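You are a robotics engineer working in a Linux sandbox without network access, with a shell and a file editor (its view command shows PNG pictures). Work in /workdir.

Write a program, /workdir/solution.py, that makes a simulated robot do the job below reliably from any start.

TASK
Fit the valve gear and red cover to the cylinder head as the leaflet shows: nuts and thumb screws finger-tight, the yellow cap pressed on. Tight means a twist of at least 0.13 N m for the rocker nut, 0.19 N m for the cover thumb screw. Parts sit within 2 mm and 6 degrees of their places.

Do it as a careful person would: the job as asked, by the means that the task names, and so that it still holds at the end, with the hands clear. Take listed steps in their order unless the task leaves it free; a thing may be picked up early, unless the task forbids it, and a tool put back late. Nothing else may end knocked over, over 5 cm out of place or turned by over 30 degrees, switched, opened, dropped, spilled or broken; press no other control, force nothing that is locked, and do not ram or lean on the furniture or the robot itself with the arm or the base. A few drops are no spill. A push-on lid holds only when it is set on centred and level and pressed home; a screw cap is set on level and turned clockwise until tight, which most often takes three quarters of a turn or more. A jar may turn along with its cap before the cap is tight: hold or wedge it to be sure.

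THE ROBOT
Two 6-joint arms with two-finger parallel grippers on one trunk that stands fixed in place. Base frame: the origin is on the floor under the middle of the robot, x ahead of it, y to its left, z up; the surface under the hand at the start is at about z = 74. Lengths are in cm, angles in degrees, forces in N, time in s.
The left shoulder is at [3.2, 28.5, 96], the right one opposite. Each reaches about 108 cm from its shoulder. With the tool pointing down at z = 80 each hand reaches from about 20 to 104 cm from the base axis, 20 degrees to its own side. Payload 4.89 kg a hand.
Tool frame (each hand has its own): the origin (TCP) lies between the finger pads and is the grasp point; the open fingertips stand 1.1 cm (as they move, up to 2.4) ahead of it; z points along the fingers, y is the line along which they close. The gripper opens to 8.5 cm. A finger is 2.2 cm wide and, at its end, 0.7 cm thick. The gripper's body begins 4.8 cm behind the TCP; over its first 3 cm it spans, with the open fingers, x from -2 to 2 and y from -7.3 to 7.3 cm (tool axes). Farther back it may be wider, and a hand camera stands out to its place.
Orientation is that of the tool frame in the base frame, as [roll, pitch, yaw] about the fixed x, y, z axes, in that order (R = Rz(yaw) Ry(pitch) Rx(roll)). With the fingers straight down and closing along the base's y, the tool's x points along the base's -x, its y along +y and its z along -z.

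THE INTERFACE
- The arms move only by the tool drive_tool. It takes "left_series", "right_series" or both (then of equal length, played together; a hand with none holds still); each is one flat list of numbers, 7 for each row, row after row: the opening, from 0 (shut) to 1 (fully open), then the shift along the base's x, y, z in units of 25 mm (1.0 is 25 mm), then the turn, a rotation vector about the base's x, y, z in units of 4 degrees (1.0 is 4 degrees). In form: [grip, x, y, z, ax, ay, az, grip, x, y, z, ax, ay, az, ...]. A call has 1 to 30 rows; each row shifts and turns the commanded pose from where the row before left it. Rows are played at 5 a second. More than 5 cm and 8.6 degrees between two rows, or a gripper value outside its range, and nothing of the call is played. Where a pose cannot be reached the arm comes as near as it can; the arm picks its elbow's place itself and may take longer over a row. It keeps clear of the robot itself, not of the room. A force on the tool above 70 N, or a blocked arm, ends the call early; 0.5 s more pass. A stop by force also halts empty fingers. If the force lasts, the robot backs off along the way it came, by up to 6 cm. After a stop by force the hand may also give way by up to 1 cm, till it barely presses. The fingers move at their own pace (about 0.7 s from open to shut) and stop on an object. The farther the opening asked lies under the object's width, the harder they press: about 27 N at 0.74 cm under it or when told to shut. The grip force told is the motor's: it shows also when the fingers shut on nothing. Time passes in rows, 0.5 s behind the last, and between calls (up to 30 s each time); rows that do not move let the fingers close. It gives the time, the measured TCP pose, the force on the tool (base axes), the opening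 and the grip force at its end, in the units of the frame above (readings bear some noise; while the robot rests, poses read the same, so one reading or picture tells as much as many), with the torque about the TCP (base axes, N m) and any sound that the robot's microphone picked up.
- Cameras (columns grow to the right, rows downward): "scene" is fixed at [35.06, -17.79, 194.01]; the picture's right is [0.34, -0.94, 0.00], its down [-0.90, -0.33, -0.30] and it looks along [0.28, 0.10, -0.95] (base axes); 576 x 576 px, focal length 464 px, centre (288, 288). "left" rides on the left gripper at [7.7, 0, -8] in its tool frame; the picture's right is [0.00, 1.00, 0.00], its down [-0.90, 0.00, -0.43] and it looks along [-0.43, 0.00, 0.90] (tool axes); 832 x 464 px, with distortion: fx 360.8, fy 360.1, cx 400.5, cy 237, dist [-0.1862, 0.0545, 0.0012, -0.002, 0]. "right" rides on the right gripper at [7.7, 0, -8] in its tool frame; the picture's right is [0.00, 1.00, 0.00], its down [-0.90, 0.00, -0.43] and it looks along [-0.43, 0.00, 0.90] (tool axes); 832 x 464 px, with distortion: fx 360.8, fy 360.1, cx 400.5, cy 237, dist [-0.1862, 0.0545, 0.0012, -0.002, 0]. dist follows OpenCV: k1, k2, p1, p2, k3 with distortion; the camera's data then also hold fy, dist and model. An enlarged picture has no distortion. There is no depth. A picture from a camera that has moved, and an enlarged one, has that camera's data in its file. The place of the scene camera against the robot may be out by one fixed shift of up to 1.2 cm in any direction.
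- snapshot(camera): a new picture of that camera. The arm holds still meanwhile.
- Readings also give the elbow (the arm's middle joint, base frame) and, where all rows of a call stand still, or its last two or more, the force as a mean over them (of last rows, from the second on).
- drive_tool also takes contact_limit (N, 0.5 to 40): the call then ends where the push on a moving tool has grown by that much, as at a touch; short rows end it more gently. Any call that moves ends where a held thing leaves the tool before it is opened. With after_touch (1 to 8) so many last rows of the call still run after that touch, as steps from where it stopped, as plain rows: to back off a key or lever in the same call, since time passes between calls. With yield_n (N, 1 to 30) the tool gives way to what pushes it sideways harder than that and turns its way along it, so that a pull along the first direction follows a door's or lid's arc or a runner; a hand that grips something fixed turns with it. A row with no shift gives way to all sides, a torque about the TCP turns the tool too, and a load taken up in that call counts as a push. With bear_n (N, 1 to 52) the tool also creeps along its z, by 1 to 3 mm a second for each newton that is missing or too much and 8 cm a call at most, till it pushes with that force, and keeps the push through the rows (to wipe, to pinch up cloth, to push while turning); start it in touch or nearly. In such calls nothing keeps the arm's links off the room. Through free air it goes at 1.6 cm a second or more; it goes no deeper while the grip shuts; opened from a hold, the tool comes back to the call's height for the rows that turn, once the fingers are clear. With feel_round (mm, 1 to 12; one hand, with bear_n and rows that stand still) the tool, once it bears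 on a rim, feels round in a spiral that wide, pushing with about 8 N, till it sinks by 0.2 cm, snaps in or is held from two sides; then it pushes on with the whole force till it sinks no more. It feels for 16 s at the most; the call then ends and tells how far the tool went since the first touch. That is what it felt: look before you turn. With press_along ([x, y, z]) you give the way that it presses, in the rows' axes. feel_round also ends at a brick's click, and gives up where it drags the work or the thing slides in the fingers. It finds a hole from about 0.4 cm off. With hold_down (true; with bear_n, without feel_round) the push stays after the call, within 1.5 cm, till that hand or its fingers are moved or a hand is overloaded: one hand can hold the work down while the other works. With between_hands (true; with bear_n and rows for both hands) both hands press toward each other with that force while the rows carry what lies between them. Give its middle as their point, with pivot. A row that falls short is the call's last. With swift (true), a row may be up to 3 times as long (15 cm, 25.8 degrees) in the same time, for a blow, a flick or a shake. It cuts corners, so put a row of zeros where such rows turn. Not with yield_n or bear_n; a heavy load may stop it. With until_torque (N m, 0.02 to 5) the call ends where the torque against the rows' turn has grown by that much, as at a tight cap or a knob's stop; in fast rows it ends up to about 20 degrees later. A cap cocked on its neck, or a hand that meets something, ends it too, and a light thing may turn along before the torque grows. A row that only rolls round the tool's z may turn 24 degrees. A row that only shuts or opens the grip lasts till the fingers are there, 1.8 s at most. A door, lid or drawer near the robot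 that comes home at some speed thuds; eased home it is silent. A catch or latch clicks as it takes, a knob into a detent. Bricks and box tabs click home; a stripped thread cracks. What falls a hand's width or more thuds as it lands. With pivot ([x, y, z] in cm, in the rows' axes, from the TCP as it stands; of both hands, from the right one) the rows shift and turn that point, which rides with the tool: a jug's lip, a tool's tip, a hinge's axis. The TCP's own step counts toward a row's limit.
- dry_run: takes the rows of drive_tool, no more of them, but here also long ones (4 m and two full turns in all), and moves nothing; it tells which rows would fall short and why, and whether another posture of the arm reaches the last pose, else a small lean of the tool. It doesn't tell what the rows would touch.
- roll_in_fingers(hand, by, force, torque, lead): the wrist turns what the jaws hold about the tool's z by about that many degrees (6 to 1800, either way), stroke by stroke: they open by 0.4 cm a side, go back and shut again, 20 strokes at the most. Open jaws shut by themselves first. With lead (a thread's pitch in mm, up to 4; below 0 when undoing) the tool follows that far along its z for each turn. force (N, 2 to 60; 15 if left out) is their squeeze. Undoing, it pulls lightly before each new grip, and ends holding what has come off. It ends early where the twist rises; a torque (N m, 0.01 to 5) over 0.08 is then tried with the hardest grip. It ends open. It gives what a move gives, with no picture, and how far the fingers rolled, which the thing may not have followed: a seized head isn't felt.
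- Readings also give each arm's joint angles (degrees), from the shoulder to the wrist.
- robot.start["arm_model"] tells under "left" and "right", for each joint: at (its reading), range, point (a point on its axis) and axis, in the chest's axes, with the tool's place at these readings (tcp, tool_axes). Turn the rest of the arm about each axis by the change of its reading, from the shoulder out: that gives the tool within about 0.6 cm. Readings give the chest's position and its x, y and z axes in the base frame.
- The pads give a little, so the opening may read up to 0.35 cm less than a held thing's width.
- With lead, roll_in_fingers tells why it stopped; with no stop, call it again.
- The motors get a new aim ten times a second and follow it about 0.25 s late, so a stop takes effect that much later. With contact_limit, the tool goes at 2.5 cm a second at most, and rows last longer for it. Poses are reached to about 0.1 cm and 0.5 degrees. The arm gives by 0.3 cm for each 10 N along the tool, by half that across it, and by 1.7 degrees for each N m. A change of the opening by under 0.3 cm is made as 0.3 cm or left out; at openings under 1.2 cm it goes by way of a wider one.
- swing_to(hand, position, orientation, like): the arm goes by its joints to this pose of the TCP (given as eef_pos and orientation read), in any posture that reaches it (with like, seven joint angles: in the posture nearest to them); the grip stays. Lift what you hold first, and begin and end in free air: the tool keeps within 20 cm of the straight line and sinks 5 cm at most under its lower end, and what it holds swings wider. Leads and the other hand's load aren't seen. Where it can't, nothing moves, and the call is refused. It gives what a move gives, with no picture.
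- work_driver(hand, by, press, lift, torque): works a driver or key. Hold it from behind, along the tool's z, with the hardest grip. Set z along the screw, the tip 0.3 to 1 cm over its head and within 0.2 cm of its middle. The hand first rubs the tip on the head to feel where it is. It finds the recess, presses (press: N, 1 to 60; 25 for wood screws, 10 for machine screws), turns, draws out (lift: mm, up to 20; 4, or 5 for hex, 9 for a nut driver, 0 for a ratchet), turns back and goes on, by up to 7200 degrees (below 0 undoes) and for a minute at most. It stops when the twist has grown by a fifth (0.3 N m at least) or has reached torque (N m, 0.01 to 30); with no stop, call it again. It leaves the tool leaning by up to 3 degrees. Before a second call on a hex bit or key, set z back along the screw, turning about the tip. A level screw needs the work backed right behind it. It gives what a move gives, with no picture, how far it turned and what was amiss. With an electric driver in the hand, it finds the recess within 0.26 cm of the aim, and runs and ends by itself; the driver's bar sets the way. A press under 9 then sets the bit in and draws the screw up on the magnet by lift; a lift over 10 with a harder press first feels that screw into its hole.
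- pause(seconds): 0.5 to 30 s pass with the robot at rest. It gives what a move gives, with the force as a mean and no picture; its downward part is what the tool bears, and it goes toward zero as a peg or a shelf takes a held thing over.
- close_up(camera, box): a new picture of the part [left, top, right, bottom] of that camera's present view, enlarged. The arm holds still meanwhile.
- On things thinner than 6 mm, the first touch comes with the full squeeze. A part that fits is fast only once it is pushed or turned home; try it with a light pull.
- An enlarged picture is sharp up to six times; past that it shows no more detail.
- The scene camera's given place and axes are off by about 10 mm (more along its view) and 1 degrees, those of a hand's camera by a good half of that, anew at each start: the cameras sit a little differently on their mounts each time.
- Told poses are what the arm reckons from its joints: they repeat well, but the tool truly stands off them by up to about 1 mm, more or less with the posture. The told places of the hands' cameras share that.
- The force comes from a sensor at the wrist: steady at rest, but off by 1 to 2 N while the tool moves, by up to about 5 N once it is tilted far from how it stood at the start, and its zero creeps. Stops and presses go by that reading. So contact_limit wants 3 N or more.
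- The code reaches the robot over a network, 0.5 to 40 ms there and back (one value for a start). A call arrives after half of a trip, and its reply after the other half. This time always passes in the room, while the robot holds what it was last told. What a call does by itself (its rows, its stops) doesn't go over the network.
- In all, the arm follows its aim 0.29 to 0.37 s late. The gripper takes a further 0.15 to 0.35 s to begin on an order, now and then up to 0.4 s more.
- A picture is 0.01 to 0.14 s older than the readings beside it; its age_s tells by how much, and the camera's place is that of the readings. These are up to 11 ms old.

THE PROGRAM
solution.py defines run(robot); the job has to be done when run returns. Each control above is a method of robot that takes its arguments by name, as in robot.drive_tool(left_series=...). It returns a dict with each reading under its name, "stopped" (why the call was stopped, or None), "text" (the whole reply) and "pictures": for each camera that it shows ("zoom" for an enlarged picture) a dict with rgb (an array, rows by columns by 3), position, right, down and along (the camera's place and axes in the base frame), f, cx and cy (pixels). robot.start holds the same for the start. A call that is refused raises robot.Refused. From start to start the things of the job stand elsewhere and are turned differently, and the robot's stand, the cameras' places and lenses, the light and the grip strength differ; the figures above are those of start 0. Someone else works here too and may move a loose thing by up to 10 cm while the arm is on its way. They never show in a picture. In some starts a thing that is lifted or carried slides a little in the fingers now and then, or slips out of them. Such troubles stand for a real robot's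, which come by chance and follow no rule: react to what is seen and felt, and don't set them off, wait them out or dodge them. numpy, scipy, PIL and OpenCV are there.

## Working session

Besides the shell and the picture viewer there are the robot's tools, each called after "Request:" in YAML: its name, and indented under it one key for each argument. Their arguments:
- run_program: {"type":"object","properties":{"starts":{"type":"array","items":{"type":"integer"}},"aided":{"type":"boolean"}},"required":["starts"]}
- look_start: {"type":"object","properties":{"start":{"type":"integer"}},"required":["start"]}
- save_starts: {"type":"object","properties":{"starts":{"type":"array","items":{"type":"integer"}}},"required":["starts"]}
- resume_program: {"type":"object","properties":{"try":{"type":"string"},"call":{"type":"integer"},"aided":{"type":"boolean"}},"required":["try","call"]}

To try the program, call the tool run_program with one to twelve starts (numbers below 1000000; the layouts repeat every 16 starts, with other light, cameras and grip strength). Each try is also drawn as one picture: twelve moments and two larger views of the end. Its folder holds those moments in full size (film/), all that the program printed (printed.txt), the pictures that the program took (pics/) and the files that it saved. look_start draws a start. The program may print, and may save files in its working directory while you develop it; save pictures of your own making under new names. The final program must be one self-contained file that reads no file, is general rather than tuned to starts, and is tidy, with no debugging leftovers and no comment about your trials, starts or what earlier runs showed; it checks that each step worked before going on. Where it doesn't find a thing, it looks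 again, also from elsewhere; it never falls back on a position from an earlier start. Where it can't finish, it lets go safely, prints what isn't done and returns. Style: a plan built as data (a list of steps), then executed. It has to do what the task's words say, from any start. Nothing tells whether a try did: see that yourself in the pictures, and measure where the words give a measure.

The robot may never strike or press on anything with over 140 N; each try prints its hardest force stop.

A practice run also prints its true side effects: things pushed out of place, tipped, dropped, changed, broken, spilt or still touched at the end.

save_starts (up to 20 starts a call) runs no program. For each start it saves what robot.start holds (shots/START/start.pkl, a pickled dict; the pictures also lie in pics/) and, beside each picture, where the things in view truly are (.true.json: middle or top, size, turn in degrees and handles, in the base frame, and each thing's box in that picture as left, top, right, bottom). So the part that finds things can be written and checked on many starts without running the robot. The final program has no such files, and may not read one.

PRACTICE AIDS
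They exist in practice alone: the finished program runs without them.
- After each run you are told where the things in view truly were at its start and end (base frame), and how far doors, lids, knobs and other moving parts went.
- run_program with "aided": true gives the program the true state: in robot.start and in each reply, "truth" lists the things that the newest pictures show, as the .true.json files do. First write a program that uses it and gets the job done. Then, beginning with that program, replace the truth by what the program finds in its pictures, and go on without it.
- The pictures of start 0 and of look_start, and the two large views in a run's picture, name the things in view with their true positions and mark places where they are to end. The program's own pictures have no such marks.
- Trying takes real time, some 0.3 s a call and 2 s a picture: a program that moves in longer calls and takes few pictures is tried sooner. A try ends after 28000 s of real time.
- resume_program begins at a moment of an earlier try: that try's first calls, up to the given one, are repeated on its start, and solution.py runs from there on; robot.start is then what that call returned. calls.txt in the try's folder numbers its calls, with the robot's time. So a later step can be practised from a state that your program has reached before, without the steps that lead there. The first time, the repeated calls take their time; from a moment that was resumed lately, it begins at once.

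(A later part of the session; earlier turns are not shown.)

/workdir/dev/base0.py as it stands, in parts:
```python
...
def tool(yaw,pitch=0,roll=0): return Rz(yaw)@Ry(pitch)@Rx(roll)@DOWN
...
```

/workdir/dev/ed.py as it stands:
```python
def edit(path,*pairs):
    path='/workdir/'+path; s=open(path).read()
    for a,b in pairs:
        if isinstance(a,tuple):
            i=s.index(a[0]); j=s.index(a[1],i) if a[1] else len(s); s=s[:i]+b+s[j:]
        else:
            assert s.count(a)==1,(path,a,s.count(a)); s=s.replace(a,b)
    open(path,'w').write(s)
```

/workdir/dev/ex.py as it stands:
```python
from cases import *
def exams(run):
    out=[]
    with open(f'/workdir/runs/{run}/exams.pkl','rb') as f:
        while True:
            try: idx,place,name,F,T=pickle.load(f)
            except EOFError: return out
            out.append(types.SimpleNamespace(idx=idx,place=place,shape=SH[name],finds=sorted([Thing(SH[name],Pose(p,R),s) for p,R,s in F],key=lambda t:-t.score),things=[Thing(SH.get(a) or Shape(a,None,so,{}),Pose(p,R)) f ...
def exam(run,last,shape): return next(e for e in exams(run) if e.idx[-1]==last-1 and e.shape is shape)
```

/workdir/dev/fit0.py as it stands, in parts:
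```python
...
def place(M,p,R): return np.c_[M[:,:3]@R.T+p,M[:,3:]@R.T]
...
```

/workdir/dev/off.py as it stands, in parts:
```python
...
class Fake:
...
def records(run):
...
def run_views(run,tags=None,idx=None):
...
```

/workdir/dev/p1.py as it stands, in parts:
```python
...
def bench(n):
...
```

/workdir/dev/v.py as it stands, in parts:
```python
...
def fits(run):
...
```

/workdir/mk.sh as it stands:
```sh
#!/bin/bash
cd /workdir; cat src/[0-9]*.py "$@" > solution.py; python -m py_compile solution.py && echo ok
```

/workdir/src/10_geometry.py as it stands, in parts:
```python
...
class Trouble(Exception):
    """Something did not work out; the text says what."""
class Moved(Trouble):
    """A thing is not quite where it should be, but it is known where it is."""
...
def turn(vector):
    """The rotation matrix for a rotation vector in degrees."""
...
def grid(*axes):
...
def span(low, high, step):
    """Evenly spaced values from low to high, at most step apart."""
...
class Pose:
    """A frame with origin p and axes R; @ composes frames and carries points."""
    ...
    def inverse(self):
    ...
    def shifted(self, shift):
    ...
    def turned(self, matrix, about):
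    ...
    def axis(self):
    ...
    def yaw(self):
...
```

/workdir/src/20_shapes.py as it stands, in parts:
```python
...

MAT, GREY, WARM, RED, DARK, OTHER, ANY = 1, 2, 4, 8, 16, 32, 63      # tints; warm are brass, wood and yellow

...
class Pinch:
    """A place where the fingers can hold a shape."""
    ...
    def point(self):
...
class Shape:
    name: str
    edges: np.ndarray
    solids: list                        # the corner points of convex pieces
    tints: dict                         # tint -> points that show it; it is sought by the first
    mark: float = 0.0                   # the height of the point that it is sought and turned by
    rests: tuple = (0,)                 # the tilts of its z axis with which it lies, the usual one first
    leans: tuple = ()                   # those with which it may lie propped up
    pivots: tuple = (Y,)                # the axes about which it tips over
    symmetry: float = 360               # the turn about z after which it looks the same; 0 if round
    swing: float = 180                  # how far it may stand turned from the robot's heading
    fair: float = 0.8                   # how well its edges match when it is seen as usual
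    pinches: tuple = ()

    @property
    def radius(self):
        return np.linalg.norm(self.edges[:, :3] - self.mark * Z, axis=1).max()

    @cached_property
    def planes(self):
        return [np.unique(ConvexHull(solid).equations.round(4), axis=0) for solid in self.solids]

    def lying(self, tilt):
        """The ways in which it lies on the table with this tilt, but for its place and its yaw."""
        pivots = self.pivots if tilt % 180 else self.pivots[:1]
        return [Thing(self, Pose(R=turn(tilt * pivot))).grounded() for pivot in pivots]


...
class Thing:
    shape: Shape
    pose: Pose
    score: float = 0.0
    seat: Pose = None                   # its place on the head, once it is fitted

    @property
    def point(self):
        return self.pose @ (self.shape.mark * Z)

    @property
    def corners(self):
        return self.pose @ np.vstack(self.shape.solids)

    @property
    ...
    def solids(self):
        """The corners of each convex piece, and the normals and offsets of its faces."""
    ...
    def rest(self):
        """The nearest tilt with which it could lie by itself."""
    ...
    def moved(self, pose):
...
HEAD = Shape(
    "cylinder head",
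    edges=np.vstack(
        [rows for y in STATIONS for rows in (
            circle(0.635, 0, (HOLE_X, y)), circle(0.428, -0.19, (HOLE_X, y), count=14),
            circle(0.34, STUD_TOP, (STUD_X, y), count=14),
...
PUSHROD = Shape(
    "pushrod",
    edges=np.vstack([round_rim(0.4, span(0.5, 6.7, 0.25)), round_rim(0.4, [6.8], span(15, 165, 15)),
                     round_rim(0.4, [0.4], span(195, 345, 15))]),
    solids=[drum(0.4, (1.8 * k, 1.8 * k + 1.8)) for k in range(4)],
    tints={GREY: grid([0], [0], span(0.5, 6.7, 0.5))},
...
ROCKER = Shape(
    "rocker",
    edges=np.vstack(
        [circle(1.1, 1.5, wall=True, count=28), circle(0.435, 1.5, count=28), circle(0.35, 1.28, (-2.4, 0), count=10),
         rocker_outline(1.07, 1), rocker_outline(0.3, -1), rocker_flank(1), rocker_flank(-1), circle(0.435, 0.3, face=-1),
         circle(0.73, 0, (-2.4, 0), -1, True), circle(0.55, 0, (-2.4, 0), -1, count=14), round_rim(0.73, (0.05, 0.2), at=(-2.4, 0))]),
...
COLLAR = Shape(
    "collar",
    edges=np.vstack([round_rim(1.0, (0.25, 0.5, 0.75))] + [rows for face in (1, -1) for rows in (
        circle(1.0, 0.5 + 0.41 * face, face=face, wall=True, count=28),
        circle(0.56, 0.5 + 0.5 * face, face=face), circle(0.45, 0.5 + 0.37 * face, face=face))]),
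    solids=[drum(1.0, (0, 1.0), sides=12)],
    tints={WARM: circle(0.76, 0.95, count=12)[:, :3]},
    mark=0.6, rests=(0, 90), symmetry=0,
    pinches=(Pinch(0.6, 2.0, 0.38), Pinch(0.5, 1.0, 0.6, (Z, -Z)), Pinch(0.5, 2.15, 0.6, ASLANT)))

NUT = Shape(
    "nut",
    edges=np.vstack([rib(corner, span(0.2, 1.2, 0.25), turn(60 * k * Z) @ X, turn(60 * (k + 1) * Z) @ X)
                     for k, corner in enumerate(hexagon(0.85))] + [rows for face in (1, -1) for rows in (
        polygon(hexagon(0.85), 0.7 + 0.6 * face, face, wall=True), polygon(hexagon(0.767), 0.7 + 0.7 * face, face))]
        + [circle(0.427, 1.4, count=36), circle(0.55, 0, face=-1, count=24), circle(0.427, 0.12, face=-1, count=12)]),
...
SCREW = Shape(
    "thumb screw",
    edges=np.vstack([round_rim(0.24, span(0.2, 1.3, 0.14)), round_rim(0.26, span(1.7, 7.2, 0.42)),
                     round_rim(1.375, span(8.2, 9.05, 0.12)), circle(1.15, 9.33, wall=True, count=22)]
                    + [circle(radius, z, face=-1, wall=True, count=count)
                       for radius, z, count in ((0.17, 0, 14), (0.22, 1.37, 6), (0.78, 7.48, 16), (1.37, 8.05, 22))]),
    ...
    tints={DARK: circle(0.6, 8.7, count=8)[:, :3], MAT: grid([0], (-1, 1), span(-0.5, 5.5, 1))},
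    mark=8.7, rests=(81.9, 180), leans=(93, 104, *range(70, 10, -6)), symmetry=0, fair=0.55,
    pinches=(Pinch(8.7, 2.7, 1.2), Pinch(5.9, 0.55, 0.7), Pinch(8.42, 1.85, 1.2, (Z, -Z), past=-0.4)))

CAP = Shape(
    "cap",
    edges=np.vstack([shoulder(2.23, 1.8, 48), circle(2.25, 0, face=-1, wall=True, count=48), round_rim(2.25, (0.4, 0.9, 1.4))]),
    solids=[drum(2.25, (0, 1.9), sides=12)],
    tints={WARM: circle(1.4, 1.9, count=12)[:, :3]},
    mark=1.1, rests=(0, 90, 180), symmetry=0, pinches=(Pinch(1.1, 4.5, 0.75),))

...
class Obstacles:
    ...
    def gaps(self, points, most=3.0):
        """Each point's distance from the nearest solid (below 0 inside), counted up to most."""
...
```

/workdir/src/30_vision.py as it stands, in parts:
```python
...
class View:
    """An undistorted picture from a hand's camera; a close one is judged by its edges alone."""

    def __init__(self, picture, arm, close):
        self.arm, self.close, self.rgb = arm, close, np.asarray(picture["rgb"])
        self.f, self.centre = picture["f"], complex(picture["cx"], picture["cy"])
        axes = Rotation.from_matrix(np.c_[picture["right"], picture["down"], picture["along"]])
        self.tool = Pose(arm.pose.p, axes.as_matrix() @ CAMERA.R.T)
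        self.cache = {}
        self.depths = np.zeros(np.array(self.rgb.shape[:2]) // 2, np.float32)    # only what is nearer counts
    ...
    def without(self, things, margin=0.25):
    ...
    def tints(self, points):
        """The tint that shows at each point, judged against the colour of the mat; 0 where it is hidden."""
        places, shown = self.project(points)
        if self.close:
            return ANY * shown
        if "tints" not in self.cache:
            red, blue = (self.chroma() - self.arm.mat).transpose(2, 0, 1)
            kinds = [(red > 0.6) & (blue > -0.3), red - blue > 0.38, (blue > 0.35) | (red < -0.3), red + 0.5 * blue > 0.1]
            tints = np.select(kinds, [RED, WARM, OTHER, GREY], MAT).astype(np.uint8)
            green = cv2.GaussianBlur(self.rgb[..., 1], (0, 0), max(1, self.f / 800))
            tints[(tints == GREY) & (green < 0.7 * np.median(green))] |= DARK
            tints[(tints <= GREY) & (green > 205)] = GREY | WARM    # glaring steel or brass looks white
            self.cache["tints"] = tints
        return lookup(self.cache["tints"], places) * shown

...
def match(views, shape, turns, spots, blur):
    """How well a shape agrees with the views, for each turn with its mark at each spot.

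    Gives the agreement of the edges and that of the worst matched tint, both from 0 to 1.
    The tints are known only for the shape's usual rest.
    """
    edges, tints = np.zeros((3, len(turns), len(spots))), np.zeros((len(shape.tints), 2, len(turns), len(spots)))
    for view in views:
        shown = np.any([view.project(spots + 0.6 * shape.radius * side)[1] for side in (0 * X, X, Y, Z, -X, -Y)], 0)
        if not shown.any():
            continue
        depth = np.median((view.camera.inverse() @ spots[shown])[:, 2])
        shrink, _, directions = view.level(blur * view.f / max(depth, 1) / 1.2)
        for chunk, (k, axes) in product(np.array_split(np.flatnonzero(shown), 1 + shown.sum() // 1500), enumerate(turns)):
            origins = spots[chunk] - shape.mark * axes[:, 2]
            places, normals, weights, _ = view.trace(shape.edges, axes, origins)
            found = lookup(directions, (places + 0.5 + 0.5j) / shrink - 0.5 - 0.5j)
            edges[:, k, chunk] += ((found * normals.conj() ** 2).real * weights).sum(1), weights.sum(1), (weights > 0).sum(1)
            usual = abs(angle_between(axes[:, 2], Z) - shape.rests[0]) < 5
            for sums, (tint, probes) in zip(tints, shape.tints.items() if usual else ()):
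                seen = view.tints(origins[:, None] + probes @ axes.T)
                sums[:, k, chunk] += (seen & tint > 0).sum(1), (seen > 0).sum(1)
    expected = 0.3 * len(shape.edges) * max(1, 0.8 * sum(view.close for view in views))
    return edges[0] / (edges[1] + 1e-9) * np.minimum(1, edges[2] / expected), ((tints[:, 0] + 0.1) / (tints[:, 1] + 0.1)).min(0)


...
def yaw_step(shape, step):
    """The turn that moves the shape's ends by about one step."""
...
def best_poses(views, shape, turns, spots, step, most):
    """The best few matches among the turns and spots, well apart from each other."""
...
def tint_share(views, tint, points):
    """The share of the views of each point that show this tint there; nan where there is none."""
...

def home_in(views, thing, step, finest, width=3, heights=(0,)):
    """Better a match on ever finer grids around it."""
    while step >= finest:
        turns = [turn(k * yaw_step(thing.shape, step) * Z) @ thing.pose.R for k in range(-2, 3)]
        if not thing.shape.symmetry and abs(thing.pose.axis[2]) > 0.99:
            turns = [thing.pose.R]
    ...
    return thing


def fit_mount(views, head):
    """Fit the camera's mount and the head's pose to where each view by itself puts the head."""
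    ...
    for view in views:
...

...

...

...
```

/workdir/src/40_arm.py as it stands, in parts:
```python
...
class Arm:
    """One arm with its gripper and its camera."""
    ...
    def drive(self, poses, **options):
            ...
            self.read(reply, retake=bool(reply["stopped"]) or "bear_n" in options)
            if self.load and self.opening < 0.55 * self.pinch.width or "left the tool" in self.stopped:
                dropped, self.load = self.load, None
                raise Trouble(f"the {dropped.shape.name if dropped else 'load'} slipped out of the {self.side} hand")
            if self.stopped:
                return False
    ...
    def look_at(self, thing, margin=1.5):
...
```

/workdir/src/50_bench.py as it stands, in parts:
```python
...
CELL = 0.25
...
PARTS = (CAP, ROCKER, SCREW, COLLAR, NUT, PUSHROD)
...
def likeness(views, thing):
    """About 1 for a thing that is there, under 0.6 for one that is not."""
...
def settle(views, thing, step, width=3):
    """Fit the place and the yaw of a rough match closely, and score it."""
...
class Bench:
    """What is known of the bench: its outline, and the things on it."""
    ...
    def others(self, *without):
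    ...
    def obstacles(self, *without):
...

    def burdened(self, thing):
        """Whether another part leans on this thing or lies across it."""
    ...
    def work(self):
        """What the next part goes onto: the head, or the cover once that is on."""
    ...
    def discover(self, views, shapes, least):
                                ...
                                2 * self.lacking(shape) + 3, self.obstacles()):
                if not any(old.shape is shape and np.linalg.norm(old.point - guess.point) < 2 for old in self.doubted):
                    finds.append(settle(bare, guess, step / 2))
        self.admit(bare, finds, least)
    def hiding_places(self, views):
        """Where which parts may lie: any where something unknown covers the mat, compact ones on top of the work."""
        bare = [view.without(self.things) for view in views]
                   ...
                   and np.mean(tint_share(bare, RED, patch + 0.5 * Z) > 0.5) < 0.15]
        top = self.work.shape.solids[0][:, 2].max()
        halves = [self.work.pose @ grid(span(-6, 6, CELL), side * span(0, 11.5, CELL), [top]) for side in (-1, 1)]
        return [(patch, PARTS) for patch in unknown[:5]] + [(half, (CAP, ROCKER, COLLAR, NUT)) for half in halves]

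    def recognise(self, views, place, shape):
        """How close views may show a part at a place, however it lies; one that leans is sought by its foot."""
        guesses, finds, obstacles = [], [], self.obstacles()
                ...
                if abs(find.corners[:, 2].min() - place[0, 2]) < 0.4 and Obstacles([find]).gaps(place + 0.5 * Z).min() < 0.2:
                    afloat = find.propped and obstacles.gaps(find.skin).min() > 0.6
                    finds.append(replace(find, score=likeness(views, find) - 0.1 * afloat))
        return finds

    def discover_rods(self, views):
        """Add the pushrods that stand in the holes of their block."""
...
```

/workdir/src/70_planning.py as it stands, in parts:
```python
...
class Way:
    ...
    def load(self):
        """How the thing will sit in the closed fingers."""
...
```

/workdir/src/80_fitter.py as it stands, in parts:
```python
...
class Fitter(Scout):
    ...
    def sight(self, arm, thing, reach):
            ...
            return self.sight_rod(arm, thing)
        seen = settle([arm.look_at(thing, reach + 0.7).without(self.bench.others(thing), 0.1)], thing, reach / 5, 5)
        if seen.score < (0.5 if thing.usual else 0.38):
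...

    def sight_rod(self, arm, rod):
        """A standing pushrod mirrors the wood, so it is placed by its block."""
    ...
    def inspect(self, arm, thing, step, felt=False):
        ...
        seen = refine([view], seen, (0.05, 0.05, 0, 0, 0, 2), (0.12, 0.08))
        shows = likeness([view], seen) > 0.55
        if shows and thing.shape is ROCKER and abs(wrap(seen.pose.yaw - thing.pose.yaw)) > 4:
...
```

View /workdir/view/a.png

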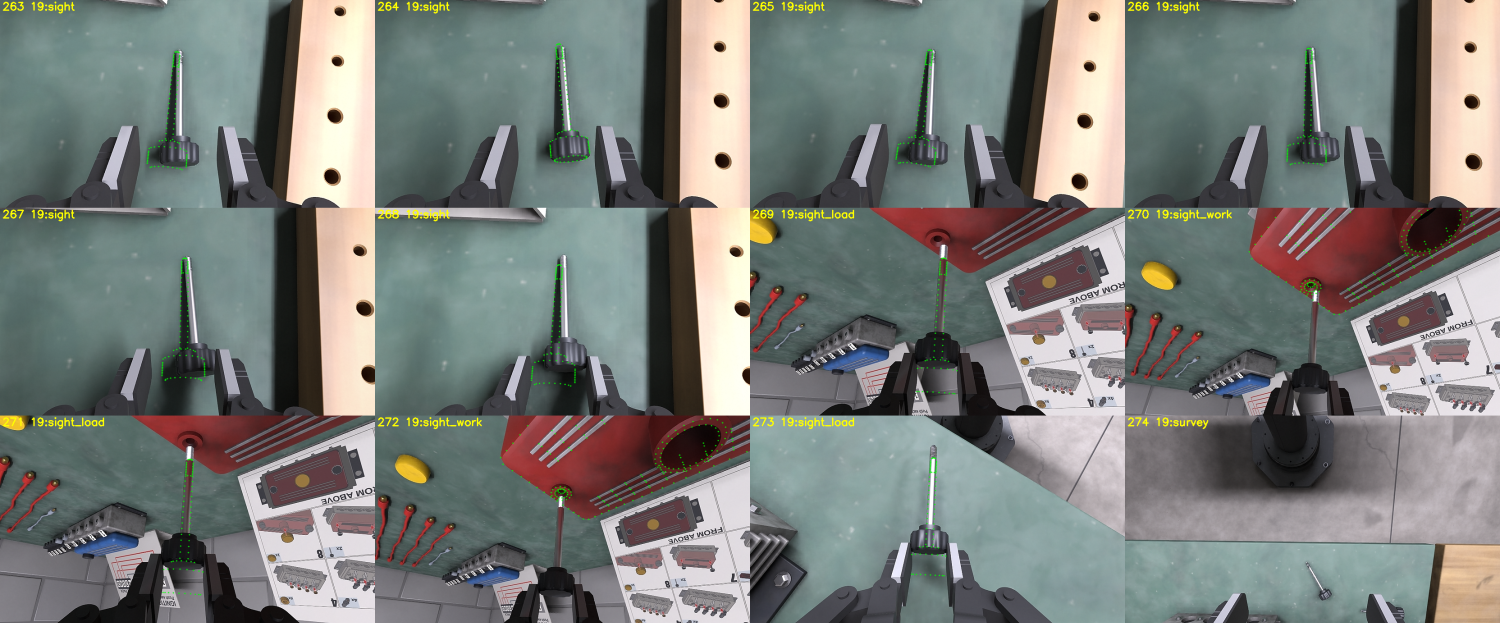

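```bash
cd /workdir/dev; export OMP_NUM_THREADS=1 OPENBLAS_NUM_THREADS=1
cat > mkscrew.py <<'E'
from v import *
out=[]
for run in sorted(os.path.basename(os.path.dirname(p)) for p in glob.glob('/workdir/runs/02[0-6]*/fits.pkl')):
    try: F=fits(run)
    except Exception: continue
    idx={i for i in F if 'thumb screw' in F[i]}
    if not idx: continue
    for i,e in enumerate(records(run)):
        if i in idx and e['tag'].endswith(':sight'): out.append((run,i,e,(F[i]['thumb screw'].pose.p,F[i]['thumb screw'].pose.R)))
pickle.dump(out,open('/tmp/screwviews.pkl','wb')); print(len(out))
E
python mkscrew.py
cat > sv.py <<'E'
from v import *
_r=Fake(0); ARMS={s:Arm(_r,s) for s in('left','right')}
def mkview(e):
    A=ARMS[e['side']]; A.pose=Pose(e['p'],e['R']); A.opening=e['opening']; A.mount=Pose(*e['mount']); A.mat=e['mat']
    return View(dict(e['pic'],rgb=cv2.imdecode(e['png'],1)),A,True)
D=pickle.load(open('/tmp/screwviews.pkl','rb'))
E
cat > q.py <<'E'
from sv import *
rng=np.random.default_rng(0); part=int(sys.argv[1])
for run,i,e,P in D[part::2]:
    v=mkview(e); t=Thing(SCREW,Pose(*P))
    if e['p'][2]-t.point[2]<6: continue
    R={k:[] for k in 'wnf'}
    for k in range(4):
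        s=t.moved(t.pose.turned(turn(rng.normal(0,1.5)*Z),t.pose@(5*Z)).shifted(np.r_[rng.normal(0,.25,2),0]))
        R['w'].append(settle([v],s,.24,5)); R['n'].append(settle([v],s,.1,6))
    best=max(R['w']+R['n'],key=lambda t:t.score)
    d={k:[np.abs(x.corners-best.corners).max() for x in R[k]] for k in 'wn'}
    if max(d['w']+d['n'])>.3: print(run,i,'best %.2f logged off %.2f'%(best.score,np.abs(t.corners-best.corners).max()),*[k+' '+' '.join('%.1f/%.2f'%(a,x.score) for a,x in zip(d[k],R[k])) for k in 'wn'],flush=True)
print('done')
E
python q.py 0 > /tmp/a.txt & python q.py 1 > /tmp/b.txt; wait; cat /tmp/a.txt /tmp/b.txt
```

```text
239
020_start13 44 best 1.25 logged off 0.53 w 0.1/1.17 0.0/1.25 0.1/1.17 0.1/1.17 n 0.1/1.17 0.1/1.17 0.6/0.85 0.7/1.00
020_start6 39 best 1.12 logged off 0.57 w 0.0/1.11 0.0/1.12 0.0/1.12 0.0/1.12 n 0.0/1.12 0.9/0.72 1.1/0.82 0.4/0.76
020_start8 39 best 0.58 logged off 0.56 w 0.0/0.58 0.5/0.47 0.0/0.58 0.5/0.44 n 0.5/0.46 0.5/0.44 0.0/0.58 0.5/0.47
020_start8 70 best 1.27 logged off 0.10 w 1.0/1.08 1.0/1.08 1.0/1.08 1.0/1.08 n 0.0/1.27 0.0/1.26 0.0/1.26 0.1/1.26
022_start41 143 best 1.20 logged off 1.22 w 0.1/1.17 0.5/1.04 0.0/1.19 0.0/1.20 n 0.9/0.99 1.1/0.85 0.5/1.06 0.9/0.99
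022_start41 157 best 1.35 logged off 0.68 w 0.0/1.34 0.0/1.35 0.0/1.34 0.0/1.34 n 0.0/1.35 0.7/1.01 0.7/1.04 0.0/1.35
022_start42 81 best 1.25 logged off 0.02 w 0.0/1.25 0.0/1.25 0.0/1.25 0.0/1.25 n 0.0/1.25 0.5/1.02 0.0/1.25 0.0/1.25
022_start42 186 best 1.20 logged off 0.60 w 0.0/1.19 0.0/1.20 0.0/1.19 0.1/1.12 n 0.7/0.91 0.7/0.90 1.4/0.98 0.0/1.19
023_start55 166 best 1.25 logged off 0.43 w 0.0/1.25 0.0/1.25 0.0/1.23 0.0/1.25 n 0.0/1.23 0.0/1.25 0.1/1.24 0.5/1.10
023_start55 185 best 1.27 logged off 0.05 w 0.0/1.27 0.0/1.26 0.0/1.26 0.0/1.25 n 0.0/1.27 0.5/1.07 0.0/1.26 0.0/1.26
026_start70 205 best 1.17 logged off 0.00 w 0.0/1.17 0.5/1.06 0.0/1.17 0.0/1.17 n 0.0/1.17 0.1/1.16 0.0/1.17 0.0/1.17
026_start73 255 best 1.25 logged off 0.60 w 0.6/0.97 0.6/0.96 0.6/0.98 0.0/1.25 n 0.0/1.25 0.6/0.97 0.6/0.97 0.6/0.96
026_start74 253 best 1.21 logged off 0.22 w 0.0/1.21 0.0/1.21 0.0/1.20 0.3/1.15 n 0.4/1.09 0.0/1.20 0.0/1.20 0.0/1.20
026_start74 266 best 1.31 logged off 0.99 w 1.0/1.00 1.0/1.01 0.1/1.23 0.0/1.31 n 1.1/0.95 1.1/0.95 1.0/0.99 0.4/1.02
done
020_start6 44 best 1.17 logged off 0.41 w 0.0/1.17 0.0/1.17 0.0/1.16 0.0/1.17 n 0.0/1.17 0.0/1.17 0.4/0.97 0.0/1.17
020_start6 54 best 1.16 logged off 0.39 w 0.0/1.16 0.0/1.16 0.0/1.16 0.0/1.15 n 0.0/1.16 0.0/1.16 0.4/0.99 0.0/1.16
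020_start8 78 best 1.26 logged off 0.02 w 1.2/0.81 1.2/0.84 1.0/0.78 1.3/0.84 n 0.1/1.19 0.0/1.25 0.0/1.26 0.0/1.25
022_start42 144 best 1.15 logged off 0.48 w 0.0/1.15 0.0/1.13 0.0/1.12 0.0/1.14 n 0.3/1.09 0.4/0.97 0.0/1.14 0.0/1.12
022_start42 171 best 1.17 logged off 0.38 w 0.0/1.17 1.2/0.93 0.0/1.16 0.0/1.17 n 0.0/1.17 1.2/0.92 0.0/1.17 0.0/1.17
023_start51 166 best 1.23 logged off 0.04 w 0.0/1.22 1.1/0.79 1.2/0.83 0.0/1.22 n 0.0/1.22 0.0/1.22 0.0/1.23 0.0/1.23
023_start55 224 best 1.36 logged off 0.18 w 0.7/1.22 0.0/1.36 0.7/1.24 0.2/1.31 n 0.2/1.30 0.5/1.04 0.0/1.36 0.2/1.30
023_start61 145 best 0.27 logged off 0.59 w 0.0/0.27 0.0/0.25 0.1/0.27 0.1/0.25 n 0.9/0.19 0.5/0.19 0.7/0.16 0.5/0.19
023_start61 169 best 1.24 logged off 0.74 w 0.7/1.17 0.0/1.23 0.0/1.24 0.0/1.22 n 0.8/1.16 0.8/1.17 0.0/1.23 0.8/1.16
026_start70 198 best 1.27 logged off 0.00 w 0.0/1.26 0.0/1.26 1.1/0.92 0.0/1.27 n 0.0/1.26 0.0/1.26 0.0/1.26 0.0/1.27
026_start70 225 best 1.22 logged off 0.80 w 0.8/0.80 0.6/0.85 0.8/0.76 0.8/0.85 n 0.0/1.21 0.0/1.21 1.1/0.93 0.0/1.22
026_start73 262 best 1.15 logged off 0.10 w 1.5/1.03 0.1/1.09 1.5/0.99 0.1/1.09 n 0.0/1.15 0.1/1.07 0.0/1.14 0.1/1.11
026_start74 263 best 1.22 logged off 0.93 w 0.9/0.98 0.9/0.94 0.9/0.96 0.0/1.22 n 0.9/0.98 0.9/0.92 0.9/0.94 0.9/0.95
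026_start74 328 best 1.30 logged off 0.02 w 0.5/0.91 0.0/1.29 0.5/0.92 0.0/1.30 n 0.0/1.30 0.0/1.26 0.0/1.27 0.4/0.67
026_start77 223 best 1.28 logged off 0.00 w 1.5/1.01 1.6/0.94 0.0/1.28 0.0/1.28 n 0.0/1.28 0.0/1.28 0.0/1.28 0.0/1.28
done
```

```bash
cd /workdir/dev; export OMP_NUM_THREADS=1 OPENBLAS_NUM_THREADS=1
python - <<'E'
from ed import edit
edit('src/30_vision.py',
(("def home_in(","def fit_mount("),'''def scan(views, thing, step, width, yaws, most, heights=(0,)):
    """The best few matches on a grid round a thing, up to so many steps away in place and in yaw."""
    if not thing.shape.symmetry and abs(thing.pose.axis[2]) > 0.99:
        yaws = 0
    turns = [turn(k * yaw_step(thing.shape, step) * Z) @ thing.pose.R for k in range(-yaws, yaws + 1)]
    offsets = step * np.arange(-width, width + 1)
    return best_poses(views, thing.shape, turns, thing.point + grid(offsets, offsets, heights), step, most)


def home_in(views, thing, step, finest, width=3, heights=(0,)):
    """Better a match on ever finer grids around it."""
    while step >= finest:
        thing = scan(views, thing, step, width, 2, 1, heights)[0]
        step, width, heights = step / 2, 3, np.divide(heights, 2)
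    return thing


'''))
E
cat > q.py <<'E'
from sv import *
rng=np.random.default_rng(0); part=int(sys.argv[1]); bad={k:0 for k in 'wdeg'}; n=0; T=0
for run,i,e,P in D[part::2]:
    v=mkview(e); t=Thing(SCREW,Pose(*P))
    if e['p'][2]-t.point[2]<6: continue
    R={k:[] for k in 'wdeg'}
    for k in range(2):
        s=t.moved(t.pose.turned(turn(rng.normal(0,1.5)*Z),t.pose@(5*Z)).shifted(np.r_[rng.normal(0,.25,2),0]))
        R['w'].append(settle([v],s,.24,5)); t0=time.time()
        C=[settle([v],g,.06,1) for g in scan([v],s,.1,12,12,6)]; T+=time.time()-t0
        R['d'].append(C[0]); R['e'].append(max(C[:3],key=lambda t:t.score)); R['g'].append(max(C,key=lambda t:t.score))
    best=max(sum(R.values(),[]),key=lambda t:t.score)
    d={k:[np.abs(x.corners-best.corners).max() for x in R[k]] for k in R}; n+=2
    for k in R: bad[k]+=sum(a>.3 for a in d[k])
    if max(d['e']+d['g'])>.3: print(run,i,'best %.2f logged off %.2f'%(best.score,np.abs(t.corners-best.corners).max()),*[k+' '+' '.join('%.1f/%.2f'%(a,x.score) for a,x in zip(d[k],R[k])) for k in R],flush=True)
print(n,bad,T/n)
E
python q.py 0 > /tmp/a.txt & python q.py 1 > /tmp/b.txt; wait; cat /tmp/a.txt /tmp/b.txt
```

```text
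022_start42 161 best 1.12 logged off 0.27 w 0.5/1.06 0.5/0.98 d 0.5/1.05 0.5/1.06 e 0.5/1.05 0.5/1.06 g 0.0/1.12 0.5/1.06
026_start70 226 best 1.25 logged off 0.99 w 1.0/0.88 1.0/0.90 d 1.1/0.98 0.0/1.25 e 1.1/0.98 0.0/1.25 g 1.1/0.98 0.0/1.25
86 {'w': np.int64(13), 'd': np.int64(3), 'e': np.int64(3), 'g': np.int64(2)} 0.23192474731179172
023_start61 169 best 1.19 logged off 0.73 w 0.1/1.14 0.1/1.13 d 0.1/1.15 0.0/1.19 e 0.8/1.16 0.0/1.19 g 0.8/1.16 0.0/1.19
82 {'w': np.int64(14), 'd': np.int64(0), 'e': np.int64(1), 'g': np.int64(1)} 0.2379799790498687
```

```bash
cd /workdir/dev; export OMP_NUM_THREADS=1 OPENBLAS_NUM_THREADS=1
cat > q.py <<'E'
from v import *
from collections import defaultdict
rng=np.random.default_rng(0); S=defaultdict(lambda:[0,0,0,[]])
for run in sys.argv[1:]:
    run='026_start'+run; F=fits(run)
    for v in run_views(run,tags=None,idx={i for i,e in enumerate(records(run)) if e['tag'].endswith(':sight')}):
        if v.index not in F: continue
        t=list(F[v.index].values())[0]
        h=v.tool.p[2]-t.point[2]; reach=1.2 if h>6 else .5 if h>3 else .3; n=round(reach/.1)
        s=t.moved(t.pose.turned(turn(rng.normal(0,2*reach)*Z),t.middle).shifted(np.r_[rng.uniform(-.6,.6,2)*reach,0]))
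        w=settle([v],s,reach/5,5); d=settle([v],scan([v],s,.1,n,n,1)[0],.06,1)
        dd=np.abs(w.corners-d.corners).max() if t.shape is not NUT else np.linalg.norm(w.point-d.point)
        k=t.shape.name+('' if t.usual else '*'); S[k][0]+=1; S[k][3].append(d.score)
        if dd>.2:
            S[k][1+int(w.score>d.score)]+=1
            if w.score>d.score: print(run,v.index,k,reach,'%.2f w %.2f d %.2f'%(dd,w.score,d.score))
for k,x in S.items(): print(k,'n',x[0],'dense better',x[1],'worse',x[2],'scores',np.sort(x[3])[:6],np.median(x[3]).round(2))
E
python q.py 65 70 73 74 75 > /tmp/a.txt & python q.py 67 77 78 79 > /tmp/b.txt; wait; cat /tmp/a.txt /tmp/b.txt
```

```text
026_start65 128 pushrod 0.5 0.36 w 0.75 d 0.74
026_start65 198 pushrod 1.2 1.08 w 0.75 d 0.68
026_start70 207 thumb screw 0.3 0.33 w 1.15 d 1.09
026_start73 81 rocker 0.5 0.25 w 0.08 d 0.04
026_start74 266 thumb screw 1.2 0.29 w 1.00 d 0.96
rocker n 70 dense better 0 worse 1 scores [0.01 0.04 0.69 0.78 0.8  0.84] 1.03
collar n 57 dense better 0 worse 0 scores [0.97 0.97 1.03 1.03 1.03 1.03] 1.08
thumb screw n 43 dense better 10 worse 2 scores [0.79 0.83 0.84 0.85 0.96 0.97] 1.21
pushrod n 14 dense better 5 worse 2 scores [0.68 0.68 0.74 0.86 0.89 0.91] 0.94
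nut n 75 dense better 0 worse 0 scores [1.01 1.01 1.02 1.02 1.02 1.03] 1.14
cover n 12 dense better 0 worse 0 scores [1.01 1.02 1.03 1.04 1.05 1.07] 1.09
cap n 3 dense better 0 worse 0 scores [1.19 1.19 1.19] 1.19
rocker* n 9 dense better 0 worse 0 scores [0.78 0.79 0.82 0.82 0.82 0.83] 0.82
026_start67 142 pushrod 1.2 2.58 w 0.49 d 0.49
026_start67 143 pushrod 1.2 1.83 w 0.77 d 0.76
pushrod n 16 dense better 4 worse 2 scores [0.06 0.49 0.56 0.56 0.57 0.57] 0.75
thumb screw n 12 dense better 1 worse 0 scores [0.89 1.05 1.09 1.16 1.17 1.23] 1.23
rocker n 52 dense better 0 worse 0 scores [0.07 0.13 0.83 0.83 0.94 0.95] 1.04
collar n 48 dense better 0 worse 0 scores [0.88 1.02 1.03 1.03 1.03 1.04] 1.07
nut n 36 dense better 0 worse 0 scores [0.97 1.05 1.05 1.07 1.07 1.09] 1.14
cover n 3 dense better 0 worse 0 scores [1.06 1.08 1.14] 1.08
cap n 3 dense better 0 worse 0 scores [1.18 1.19 1.2 ] 1.19
collar* n 1 dense better 1 worse 0 scores [0.54] 0.54
```

```bash
cd /workdir/dev; export OMP_NUM_THREADS=1 OPENBLAS_NUM_THREADS=1
python - <<'E'
from ed import edit
edit('src/10_geometry.py',
("MAT, GREY, WARM, RED, DARK, OTHER, ANY = 1, 2, 4, 8, 16, 32, 63      # tints","MAT, GREY, WARM, RED, DARK, OTHER = 1, 2, 4, 8, 16, 32       # tints"))
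edit('src/20_shapes.py',
("""    pinches: tuple = ()

""","""    tinge: float = 0.0                  # how much of its first tint shows at least, however it lies
    pinches: tuple = ()

"""),
("""    seat: Pose = None                   # its place on the head, once it is fitted
""","""    seat: Pose = None                   # its place on the head, once it is fitted
    strayed: int = 0                    # how often it has turned out to lie a little elsewhere
"""),
("mark=0.6, rests=(0, 90), symmetry=0,\n","mark=0.6, rests=(0, 90), symmetry=0, tinge=0.6,\n"),
("symmetry=0, fair=0.55,\n","symmetry=0, fair=0.55, tinge=0.15,\n"),
("rests=(0, 90, 180), symmetry=0, pinches=(Pinch(1.1","rests=(0, 90, 180), symmetry=0, tinge=0.6, pinches=(Pinch(1.1"))
edit('src/30_vision.py',
('''"""An undistorted picture from a hand's camera; a close one is judged by its edges alone."""''','''"""An undistorted picture from a hand's camera, of the whole bench or close."""'''),
("""        if self.close:
            return ANY * shown
""",""),
("    The tints are known only for the shape's usual rest.\n","    The tints count only from afar, and for the shape's usual rest.\n"),
("shape.tints.items() if usual else ()","shape.tints.items() if usual and not view.close else ()"))
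edit('src/40_arm.py',
("""            if self.load and self.opening < 0.55 * self.pinch.width or "left the tool" in self.stopped:
                dropped, self.load = self.load, None
                raise Trouble(f"the {dropped.shape.name if dropped else 'load'} slipped out of the {self.side} hand")
""","""            if self.load and (self.opening < 0.55 * self.pinch.width or "left the tool" in self.stopped):
                dropped, self.load = self.load, None
                raise Trouble(f"the {dropped.shape.name} slipped out of the {self.side} hand")
"""))
edit('src/50_bench.py',
("""    def burdened(self, thing):""","""    def doubts(self, find):
        return sum(old.shape is find.shape and np.linalg.norm(old.point - find.point) < 2 for old in self.doubted)

    def burdened(self, thing):"""),
("""                if not any(old.shape is shape and np.linalg.norm(old.point - guess.point) < 2 for old in self.doubted):
""","""                if not self.doubts(guess):
"""),
('''        """Where which parts may lie: any where something unknown covers the mat, compact ones on top of the work."""''',
'''        """Where which parts may lie: where something unknown covers the mat, and on top of the work."""'''),
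(("        top = self.work.shape.solids[0]","    def recognise("),'''        top = self.work.shape.solids[0][:, 2].max()
        tops = [(self.work.pose @ grid(span(-x, x, CELL), side * span(0, y, CELL), [top]), shapes) for side in (-1, 1)
                for x, y, shapes in ((6, 11.5, PARTS[:-1]), (4.2, 9.8, [PUSHROD]))]     # the deck's beads look like rods
        return [(patch, PARTS) for patch in unknown[:5]] + tops

'''),
("""                    afloat = find.propped and obstacles.gaps(find.skin).min() > 0.6
                    finds.append(replace(find, score=likeness(views, find) - 0.1 * afloat))
        return finds
""","""                    afloat = find.propped and obstacles.gaps(find.skin).min() > 0.6
                    finds.append(replace(find, score=likeness(views, find) - 0.1 * (afloat + self.doubts(find))))
        tint, probes = next(iter(shape.tints.items()))
        return [find for find in finds if np.nan_to_num(tint_share(views, tint, find.pose @ probes)).mean() >= shape.tinge]
"""))
edit('src/80_fitter.py',
(("        seen = settle([arm.look_at(thing, reach + 0.7)","    def sight_rod("),'''        views, steps = [arm.look_at(thing, reach + 0.7).without(self.bench.others(thing), 0.1)], round(reach / 0.1)
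        seen = settle(views, scan(views, thing, 0.1, steps, steps, 1)[0], 0.06, 1)
        if seen.score < (0.5 if thing.usual else 0.38) or thing.strayed > 2:
            self.bench.doubted.append(thing)
            raise Trouble(f"a {thing.shape.name} is not where it was")
        shift, thing.pose = np.abs(seen.corners - thing.corners).max(), seen.pose
        if shift > 0.8:
            thing.strayed += 1
            raise Moved(f"a {thing.shape.name} lies a little elsewhere")

'''),
("shows = likeness([view], seen) > 0.55","shows = likeness([view], seen) > (0.55 if thing.usual else 0.38)"))
E
grep -n "ANY\|ROD_TIP" ../src/*.py; cd ..; ./mk.sh
```

```text
../src/20_shapes.py:5:MAT, GREY, WARM, RED, DARK, OTHER, ANY = 1, 2, 4, 8, 16, 32, 63      # tints; warm are brass, wood and yellow
../src/20_shapes.py:245:ROD_TIP = replace(PUSHROD, edges=np.vstack([round_rim(0.4, span(0.5, 1.5, 0.25)), round_rim(0.4, [0.4], span(187, 353, 10))]))
../src/30_vision.py:93:            return ANY * shown
../src/80_fitter.py:6:    shape, (across, closing, along) = ROD_TIP if held.shape is PUSHROD else held.shape, arm.pose.R.T
../src/80_fitter.py:7:    slender, step = shape in (ROD_TIP, SCREW), yaw_step(shape, 0.1)
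../src/80_fitter.py:11:    slides = np.zeros(1) if shape is ROD_TIP else span(-0.6, 0.6, 0.1)
../src/80_fitter.py:14:    scores = match([view], shape, turns, spots, 0.04 if shape is ROD_TIP else 0.08)[0]
okTraceback (most recent call last):
  File "<stdin>", line 2, in <module>
  File "/workdir/dev/ed.py", line 7, in edit
    assert s.count(a)==1,(path,a,s.count(a)); s=s.replace(a,b)
           ^^^^^^^^^^^^^
AssertionError: ('/workdir/src/10_geometry.py', 'MAT, GREY, WARM, RED, DARK, OTHER, ANY = 1, 2, 4, 8, 16, 32, 63      # tints', 0)
```

```bash
cd /workdir/dev; export OMP_NUM_THREADS=1 OPENBLAS_NUM_THREADS=1
python - <<'E'
from ed import edit
edit('src/20_shapes.py',
("MAT, GREY, WARM, RED, DARK, OTHER, ANY = 1, 2, 4, 8, 16, 32, 63      # tints","MAT, GREY, WARM, RED, DARK, OTHER = 1, 2, 4, 8, 16, 32       # tints"),
("""    pinches: tuple = ()

""","""    tinge: float = 0.0                  # how much of its first tint shows at least, however it lies
    pinches: tuple = ()

"""),
("""    seat: Pose = None                   # its place on the head, once it is fitted
""","""    seat: Pose = None                   # its place on the head, once it is fitted
    strayed: int = 0                    # how often it has turned out to lie a little elsewhere
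"""),
("mark=0.6, rests=(0, 90), symmetry=0,\n","mark=0.6, rests=(0, 90), symmetry=0, tinge=0.6,\n"),
("symmetry=0, fair=0.55,\n","symmetry=0, fair=0.55, tinge=0.15,\n"),
("rests=(0, 90, 180), symmetry=0, pinches=(Pinch(1.1","rests=(0, 90, 180), symmetry=0, tinge=0.6, pinches=(Pinch(1.1"))
edit('src/30_vision.py',
('''"""An undistorted picture from a hand's camera; a close one is judged by its edges alone."""''','''"""An undistorted picture from a hand's camera, of the whole bench or close."""'''),
("""        if self.close:
            return ANY * shown
""",""),
("    The tints are known only for the shape's usual rest.\n","    The tints count only from afar, and for the shape's usual rest.\n"),
("shape.tints.items() if usual else ()","shape.tints.items() if usual and not view.close else ()"))
edit('src/40_arm.py',
("""            if self.load and self.opening < 0.55 * self.pinch.width or "left the tool" in self.stopped:
                dropped, self.load = self.load, None
                raise Trouble(f"the {dropped.shape.name if dropped else 'load'} slipped out of the {self.side} hand")
""","""            if self.load and (self.opening < 0.55 * self.pinch.width or "left the tool" in self.stopped):
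                dropped, self.load = self.load, None
                raise Trouble(f"the {dropped.shape.name} slipped out of the {self.side} hand")
"""))
edit('src/50_bench.py',
("""    def burdened(self, thing):""","""    def doubts(self, find):
        return sum(old.shape is find.shape and np.linalg.norm(old.point - find.point) < 2 for old in self.doubted)

    def burdened(self, thing):"""),
("""                if not any(old.shape is shape and np.linalg.norm(old.point - guess.point) < 2 for old in self.doubted):
""","""                if not self.doubts(guess):
"""),
('''        """Where which parts may lie: any where something unknown covers the mat, compact ones on top of the work."""''',
'''        """Where which parts may lie: where something unknown covers the mat, and on top of the work."""'''),
(("        top = self.work.shape.solids[0]","    def recognise("),'''        top = self.work.shape.solids[0][:, 2].max()
        tops = [(self.work.pose @ grid(span(-x, x, CELL), side * span(0, y, CELL), [top]), shapes) for side in (-1, 1)
                for x, y, shapes in ((6, 11.5, PARTS[:-1]), (4.2, 9.8, [PUSHROD]))]     # the deck's beads look like rods
        return [(patch, PARTS) for patch in unknown[:5]] + tops

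'''),
("""                    afloat = find.propped and obstacles.gaps(find.skin).min() > 0.6
                    finds.append(replace(find, score=likeness(views, find) - 0.1 * afloat))
        return finds
""","""                    afloat = find.propped and obstacles.gaps(find.skin).min() > 0.6
                    finds.append(replace(find, score=likeness(views, find) - 0.1 * (afloat + self.doubts(find))))
        tint, probes = next(iter(shape.tints.items()))
        return [find for find in finds if np.nan_to_num(tint_share(views, tint, find.pose @ probes)).mean() >= shape.tinge]
"""))
edit('src/80_fitter.py',
(("        seen = settle([arm.look_at(thing, reach + 0.7)","    def sight_rod("),'''        views, steps = [arm.look_at(thing, reach + 0.7).without(self.bench.others(thing), 0.1)], round(reach / 0.1)
        seen = settle(views, scan(views, thing, 0.1, steps, steps, 1)[0], 0.06, 1)
        if seen.score < (0.5 if thing.usual else 0.38) or thing.strayed > 2:
            self.bench.doubted.append(thing)
            raise Trouble(f"a {thing.shape.name} is not where it was")
        shift, thing.pose = np.abs(seen.corners - thing.corners).max(), seen.pose
        if shift > 0.8:
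            thing.strayed += 1
            raise Moved(f"a {thing.shape.name} lies a little elsewhere")

'''),
("shows = likeness([view], seen) > 0.55","shows = likeness([view], seen) > (0.55 if thing.usual else 0.38)"))
E
grep -n "ANY" ../src/*.py; cd ..; ./mk.sh; cd dev; cat sc.py; grep -n "exam v" ../runs/026_start67/trace.txt | cut -c1-120 | head -20; grep -n "look_round" ../runs/026_start67/trace.txt | awk '{print $3}' | tr '\n' ' '
```

```text
ok
from st import *
from collections import defaultdict
S=defaultdict(list)
for n in sys.argv[1:]:
    run=f'023_start{n}'; f=state(run,0); B=f.bench
    V=run_views(run,['survey'])[:12]
    known=[t for t in B.things if t.shape in PARTS and t.shape is not PUSHROD]
    for t in B.things:
        if t.shape in (COVER,BLOCK,LEAFLET): S['survey',t.shape.name].append(likeness([v.without([o for o in B.things if o.shape is HEAD]) for v in V],t))
        if t.shape is PUSHROD: S['survey',t.shape.name].append(judge(V,t,.1)[0])
    bare=[v.without([t for t in B.things if t not in known]) for v in V]
    for t in known: S['survey',t.shape.name].append(settle(bare,t,.12).score)
    F=fits(run)
    for v in run_views(run):
        kind=v.tag.split(':')[-1]
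        if kind in('sight','sight_rod','inspect','sight_work') and v.index in F:
            for t in F[v.index].values(): S[kind,t.shape.name].append(likeness([v],t) if kind in('sight','sight_rod') else judge([v],t,.1)[0])
for k in sorted(S): print(*k,len(S[k]),np.percentile(S[k],(0,5,20,50,100)))
134:<exam v44 [38. 21. 74.] thumb screw [37.1 20.9 75.4] tilt 94 1.10 thumb screw [37.1 20.9 75.4] tilt 96 1.05
252:<exam v67 [39. 19. 74.] rocker [40.1 17.  74.9] tilt 0 0.92 rocker [40.1 17.  74.9] tilt 0 0.92
253:<exam v67 [39. 19. 74.] thumb screw [37.1 20.9 75.4] tilt 94 0.98 thumb screw [37.1 21.  75.5] tilt 86 0.79
410:<exam v94 [39. 18. 74.] rocker [40.1 17.  74.9] tilt 0 0.92 rocker [40.1 17.  74.9] tilt 0 0.92
411:<exam v94 [39. 18. 74.] thumb screw [37.1 20.9 75.4] tilt 94 0.99 thumb screw [37.1 20.9 75.4] tilt 97 0.88
627:<exam v135 [39. 18. 74.] rocker [40.1 17.  74.9] tilt 0 0.91 rocker [40.1 17.  74.9] tilt 0 0.91
628:<exam v135 [39. 18. 74.] thumb screw [37.1 20.9 75.4] tilt 95 0.97 thumb screw [37.1 21.  75.5] tilt 85 0.78
40 41 42 43 63 64 65 66 90 91 92 93 131 132 133 134 
```

```bash
cd /workdir/dev; export OMP_NUM_THREADS=1 OPENBLAS_NUM_THREADS=1
cat > q.py <<'E'
from ex import *
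def redo(run,e,shape,place=None):
    B=Bench(); B.things=e.things
    V=[v.without(e.things,.1) for v in run_views(run,idx=set(e.idx))]
    t0=time.time(); F=sorted(B.recognise(V,e.place if place is None else place,shape),key=lambda t:-t.score)
    print(run,e.idx[-1]+1,shape.name,e.place.mean(0).round(),*['%s t%.0f %.2f'%(t.point.round(1),t.tilt,t.score) for t in F[:2]],'%.0fs'%(time.time()-t0),flush=True)
    return F,V
if __name__=='__main__':
  if sys.argv[1]=='a':
    for run in ('026_start79','025_start62'):
      E=[e for e in exams(run) if e.place[0,2]>76]
      for e in E[:4]:
        H=next(t for t in e.things if t.shape is HEAD).pose; L=H.inverse()@e.place
        redo(run,e,PUSHROD,e.place[(abs(L[:,0])<4.21)&(abs(L[:,1])<9.81)]); redo(run,e,SCREW); redo(run,e,COLLAR)
  else:
    for run,at in (('026_start73',(87,20)),('026_start74',(63,15)),('026_start79',(54,-24))):
      E=[e for e in exams(run) if e.shape in (SCREW,COLLAR) and np.linalg.norm(e.place[:,:2]-at,axis=1).min()<2]
      for e in E[-4:]: redo(run,e,e.shape)
E
cp q.py rx.py; python q.py a > /tmp/a.txt & python q.py b > /tmp/b.txt; wait; cat /tmp/a.txt /tmp/b.txt
```

```text
Still running in the background as job /tmp/bash_jobs.1000/9102fda17345 (pid 29664).
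```

```bash
cat /tmp/a.txt /tmp/b.txt
```

```text
026_start79 168 pushrod [ 62. -19.  80.] [ 59.5 -15.5  80.2] t95 0.59 [ 61.7 -16.   83.9] t51 0.44 26s
026_start79 168 thumb screw [ 62. -19.  80.] [ 66.  -21.   81.2] t81 0.68 [66.9 -9.  85.3] t52 0.63 153s
026_start79 168 collar [ 62. -19.  80.] 2s
026_start79 172 pushrod [62. -7. 80.] [64.8 -9.8 80.9] t84 0.60 [ 62.  -10.6  85.1] t35 0.58 26s
026_start79 172 thumb screw [62. -7. 80.] [ 66.4 -10.3  81.2] t81 0.68 151s
026_start79 172 collar [62. -7. 80.] 2s
026_start79 210 pushrod [ 62. -19.  80.] [ 61.9 -20.1  85.2] t32 0.59 [ 61.5 -20.1  85.1] t36 0.49 25s
026_start79 210 thumb screw [ 62. -19.  80.] [66.7 -8.2 84.2] t61 0.68 [ 66.  -21.1  81.2] t80 0.68 165s
026_start79 210 collar [ 62. -19.  80.] 3s
026_start73 333 thumb screw [87. 20. 74.] [86.7 19.5 74.7] t180 0.76 [87.4 19.4 75.4] t91 0.41 13s
026_start73 355 thumb screw [87. 20. 74.] [86.7 19.5 74.7] t180 0.75 [87.3 18.8 75.4] t92 0.44 14s
026_start73 382 thumb screw [87. 20. 74.] [86.7 19.5 74.7] t180 0.77 [87.4 19.3 75.5] t82 0.47 13s
026_start73 405 thumb screw [87. 20. 74.] [86.7 19.5 74.7] t180 0.75 [87.2 19.7 74.7] t180 0.44 9s
026_start74 394 thumb screw [63. 15. 74.] [62.3 14.5 74.7] t180 0.92 [62.9 14.5 74.7] t180 0.40 17s
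026_start74 410 thumb screw [63. 15. 74.] [62.3 14.5 74.7] t180 0.89 [62.9 14.5 74.7] t178 0.33 17s
026_start74 430 thumb screw [63. 15. 74.] [62.3 14.5 74.7] t180 0.88 [62.9 14.5 74.7] t177 0.33 18s
026_start74 446 thumb screw [63. 15. 74.] [62.3 14.5 74.7] t180 0.91 [62.8 14.7 74.7] t180 0.53 18s
026_start79 418 collar [ 55. -24.  74.] [ 54.3 -23.8  74.6] t0 0.42 [ 54.2 -23.5  75. ] t90 0.38 1s
026_start79 438 collar [ 62. -19.  80.] 2s
026_start79 458 collar [ 55. -24.  74.] [ 54.  -24.1  75. ] t90 0.80 [ 54.2 -23.8  74.6] t0 0.41 1s
026_start79 472 collar [ 62. -19.  80.] 2s
```

```bash
cd /workdir/dev; kill -- -$(cat /tmp/bash_jobs.1000/9102fda17345/pid) 2>/dev/null
python - <<'E'
from ed import edit
edit('src/50_bench.py',
(("        top = self.work.shape.solids[0]","    def recognise("),'''        top, slender = self.work.shape.solids[0][:, 2].max(), PUSHROD if self.work is self.head else SCREW
        tops = [(self.work.pose @ grid(span(-x, x, CELL), side * span(0, y, CELL), [top]), shapes) for side in (-1, 1)
                for x, y, shapes in ((6, 11.5, (CAP, ROCKER, COLLAR, NUT)), (4.2, 9.8, [slender]))]     # the rim looks like rods
        return [(patch, PARTS) for patch in unknown[:5]] + tops

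'''))
E
cd ..; ./mk.sh; grep -h "slipped\|left the tool" runs/02[0-5]*/printed.txt | wc -l; cat dev/drop.py | head -5 >/dev/null
```

```text
ok
13
```

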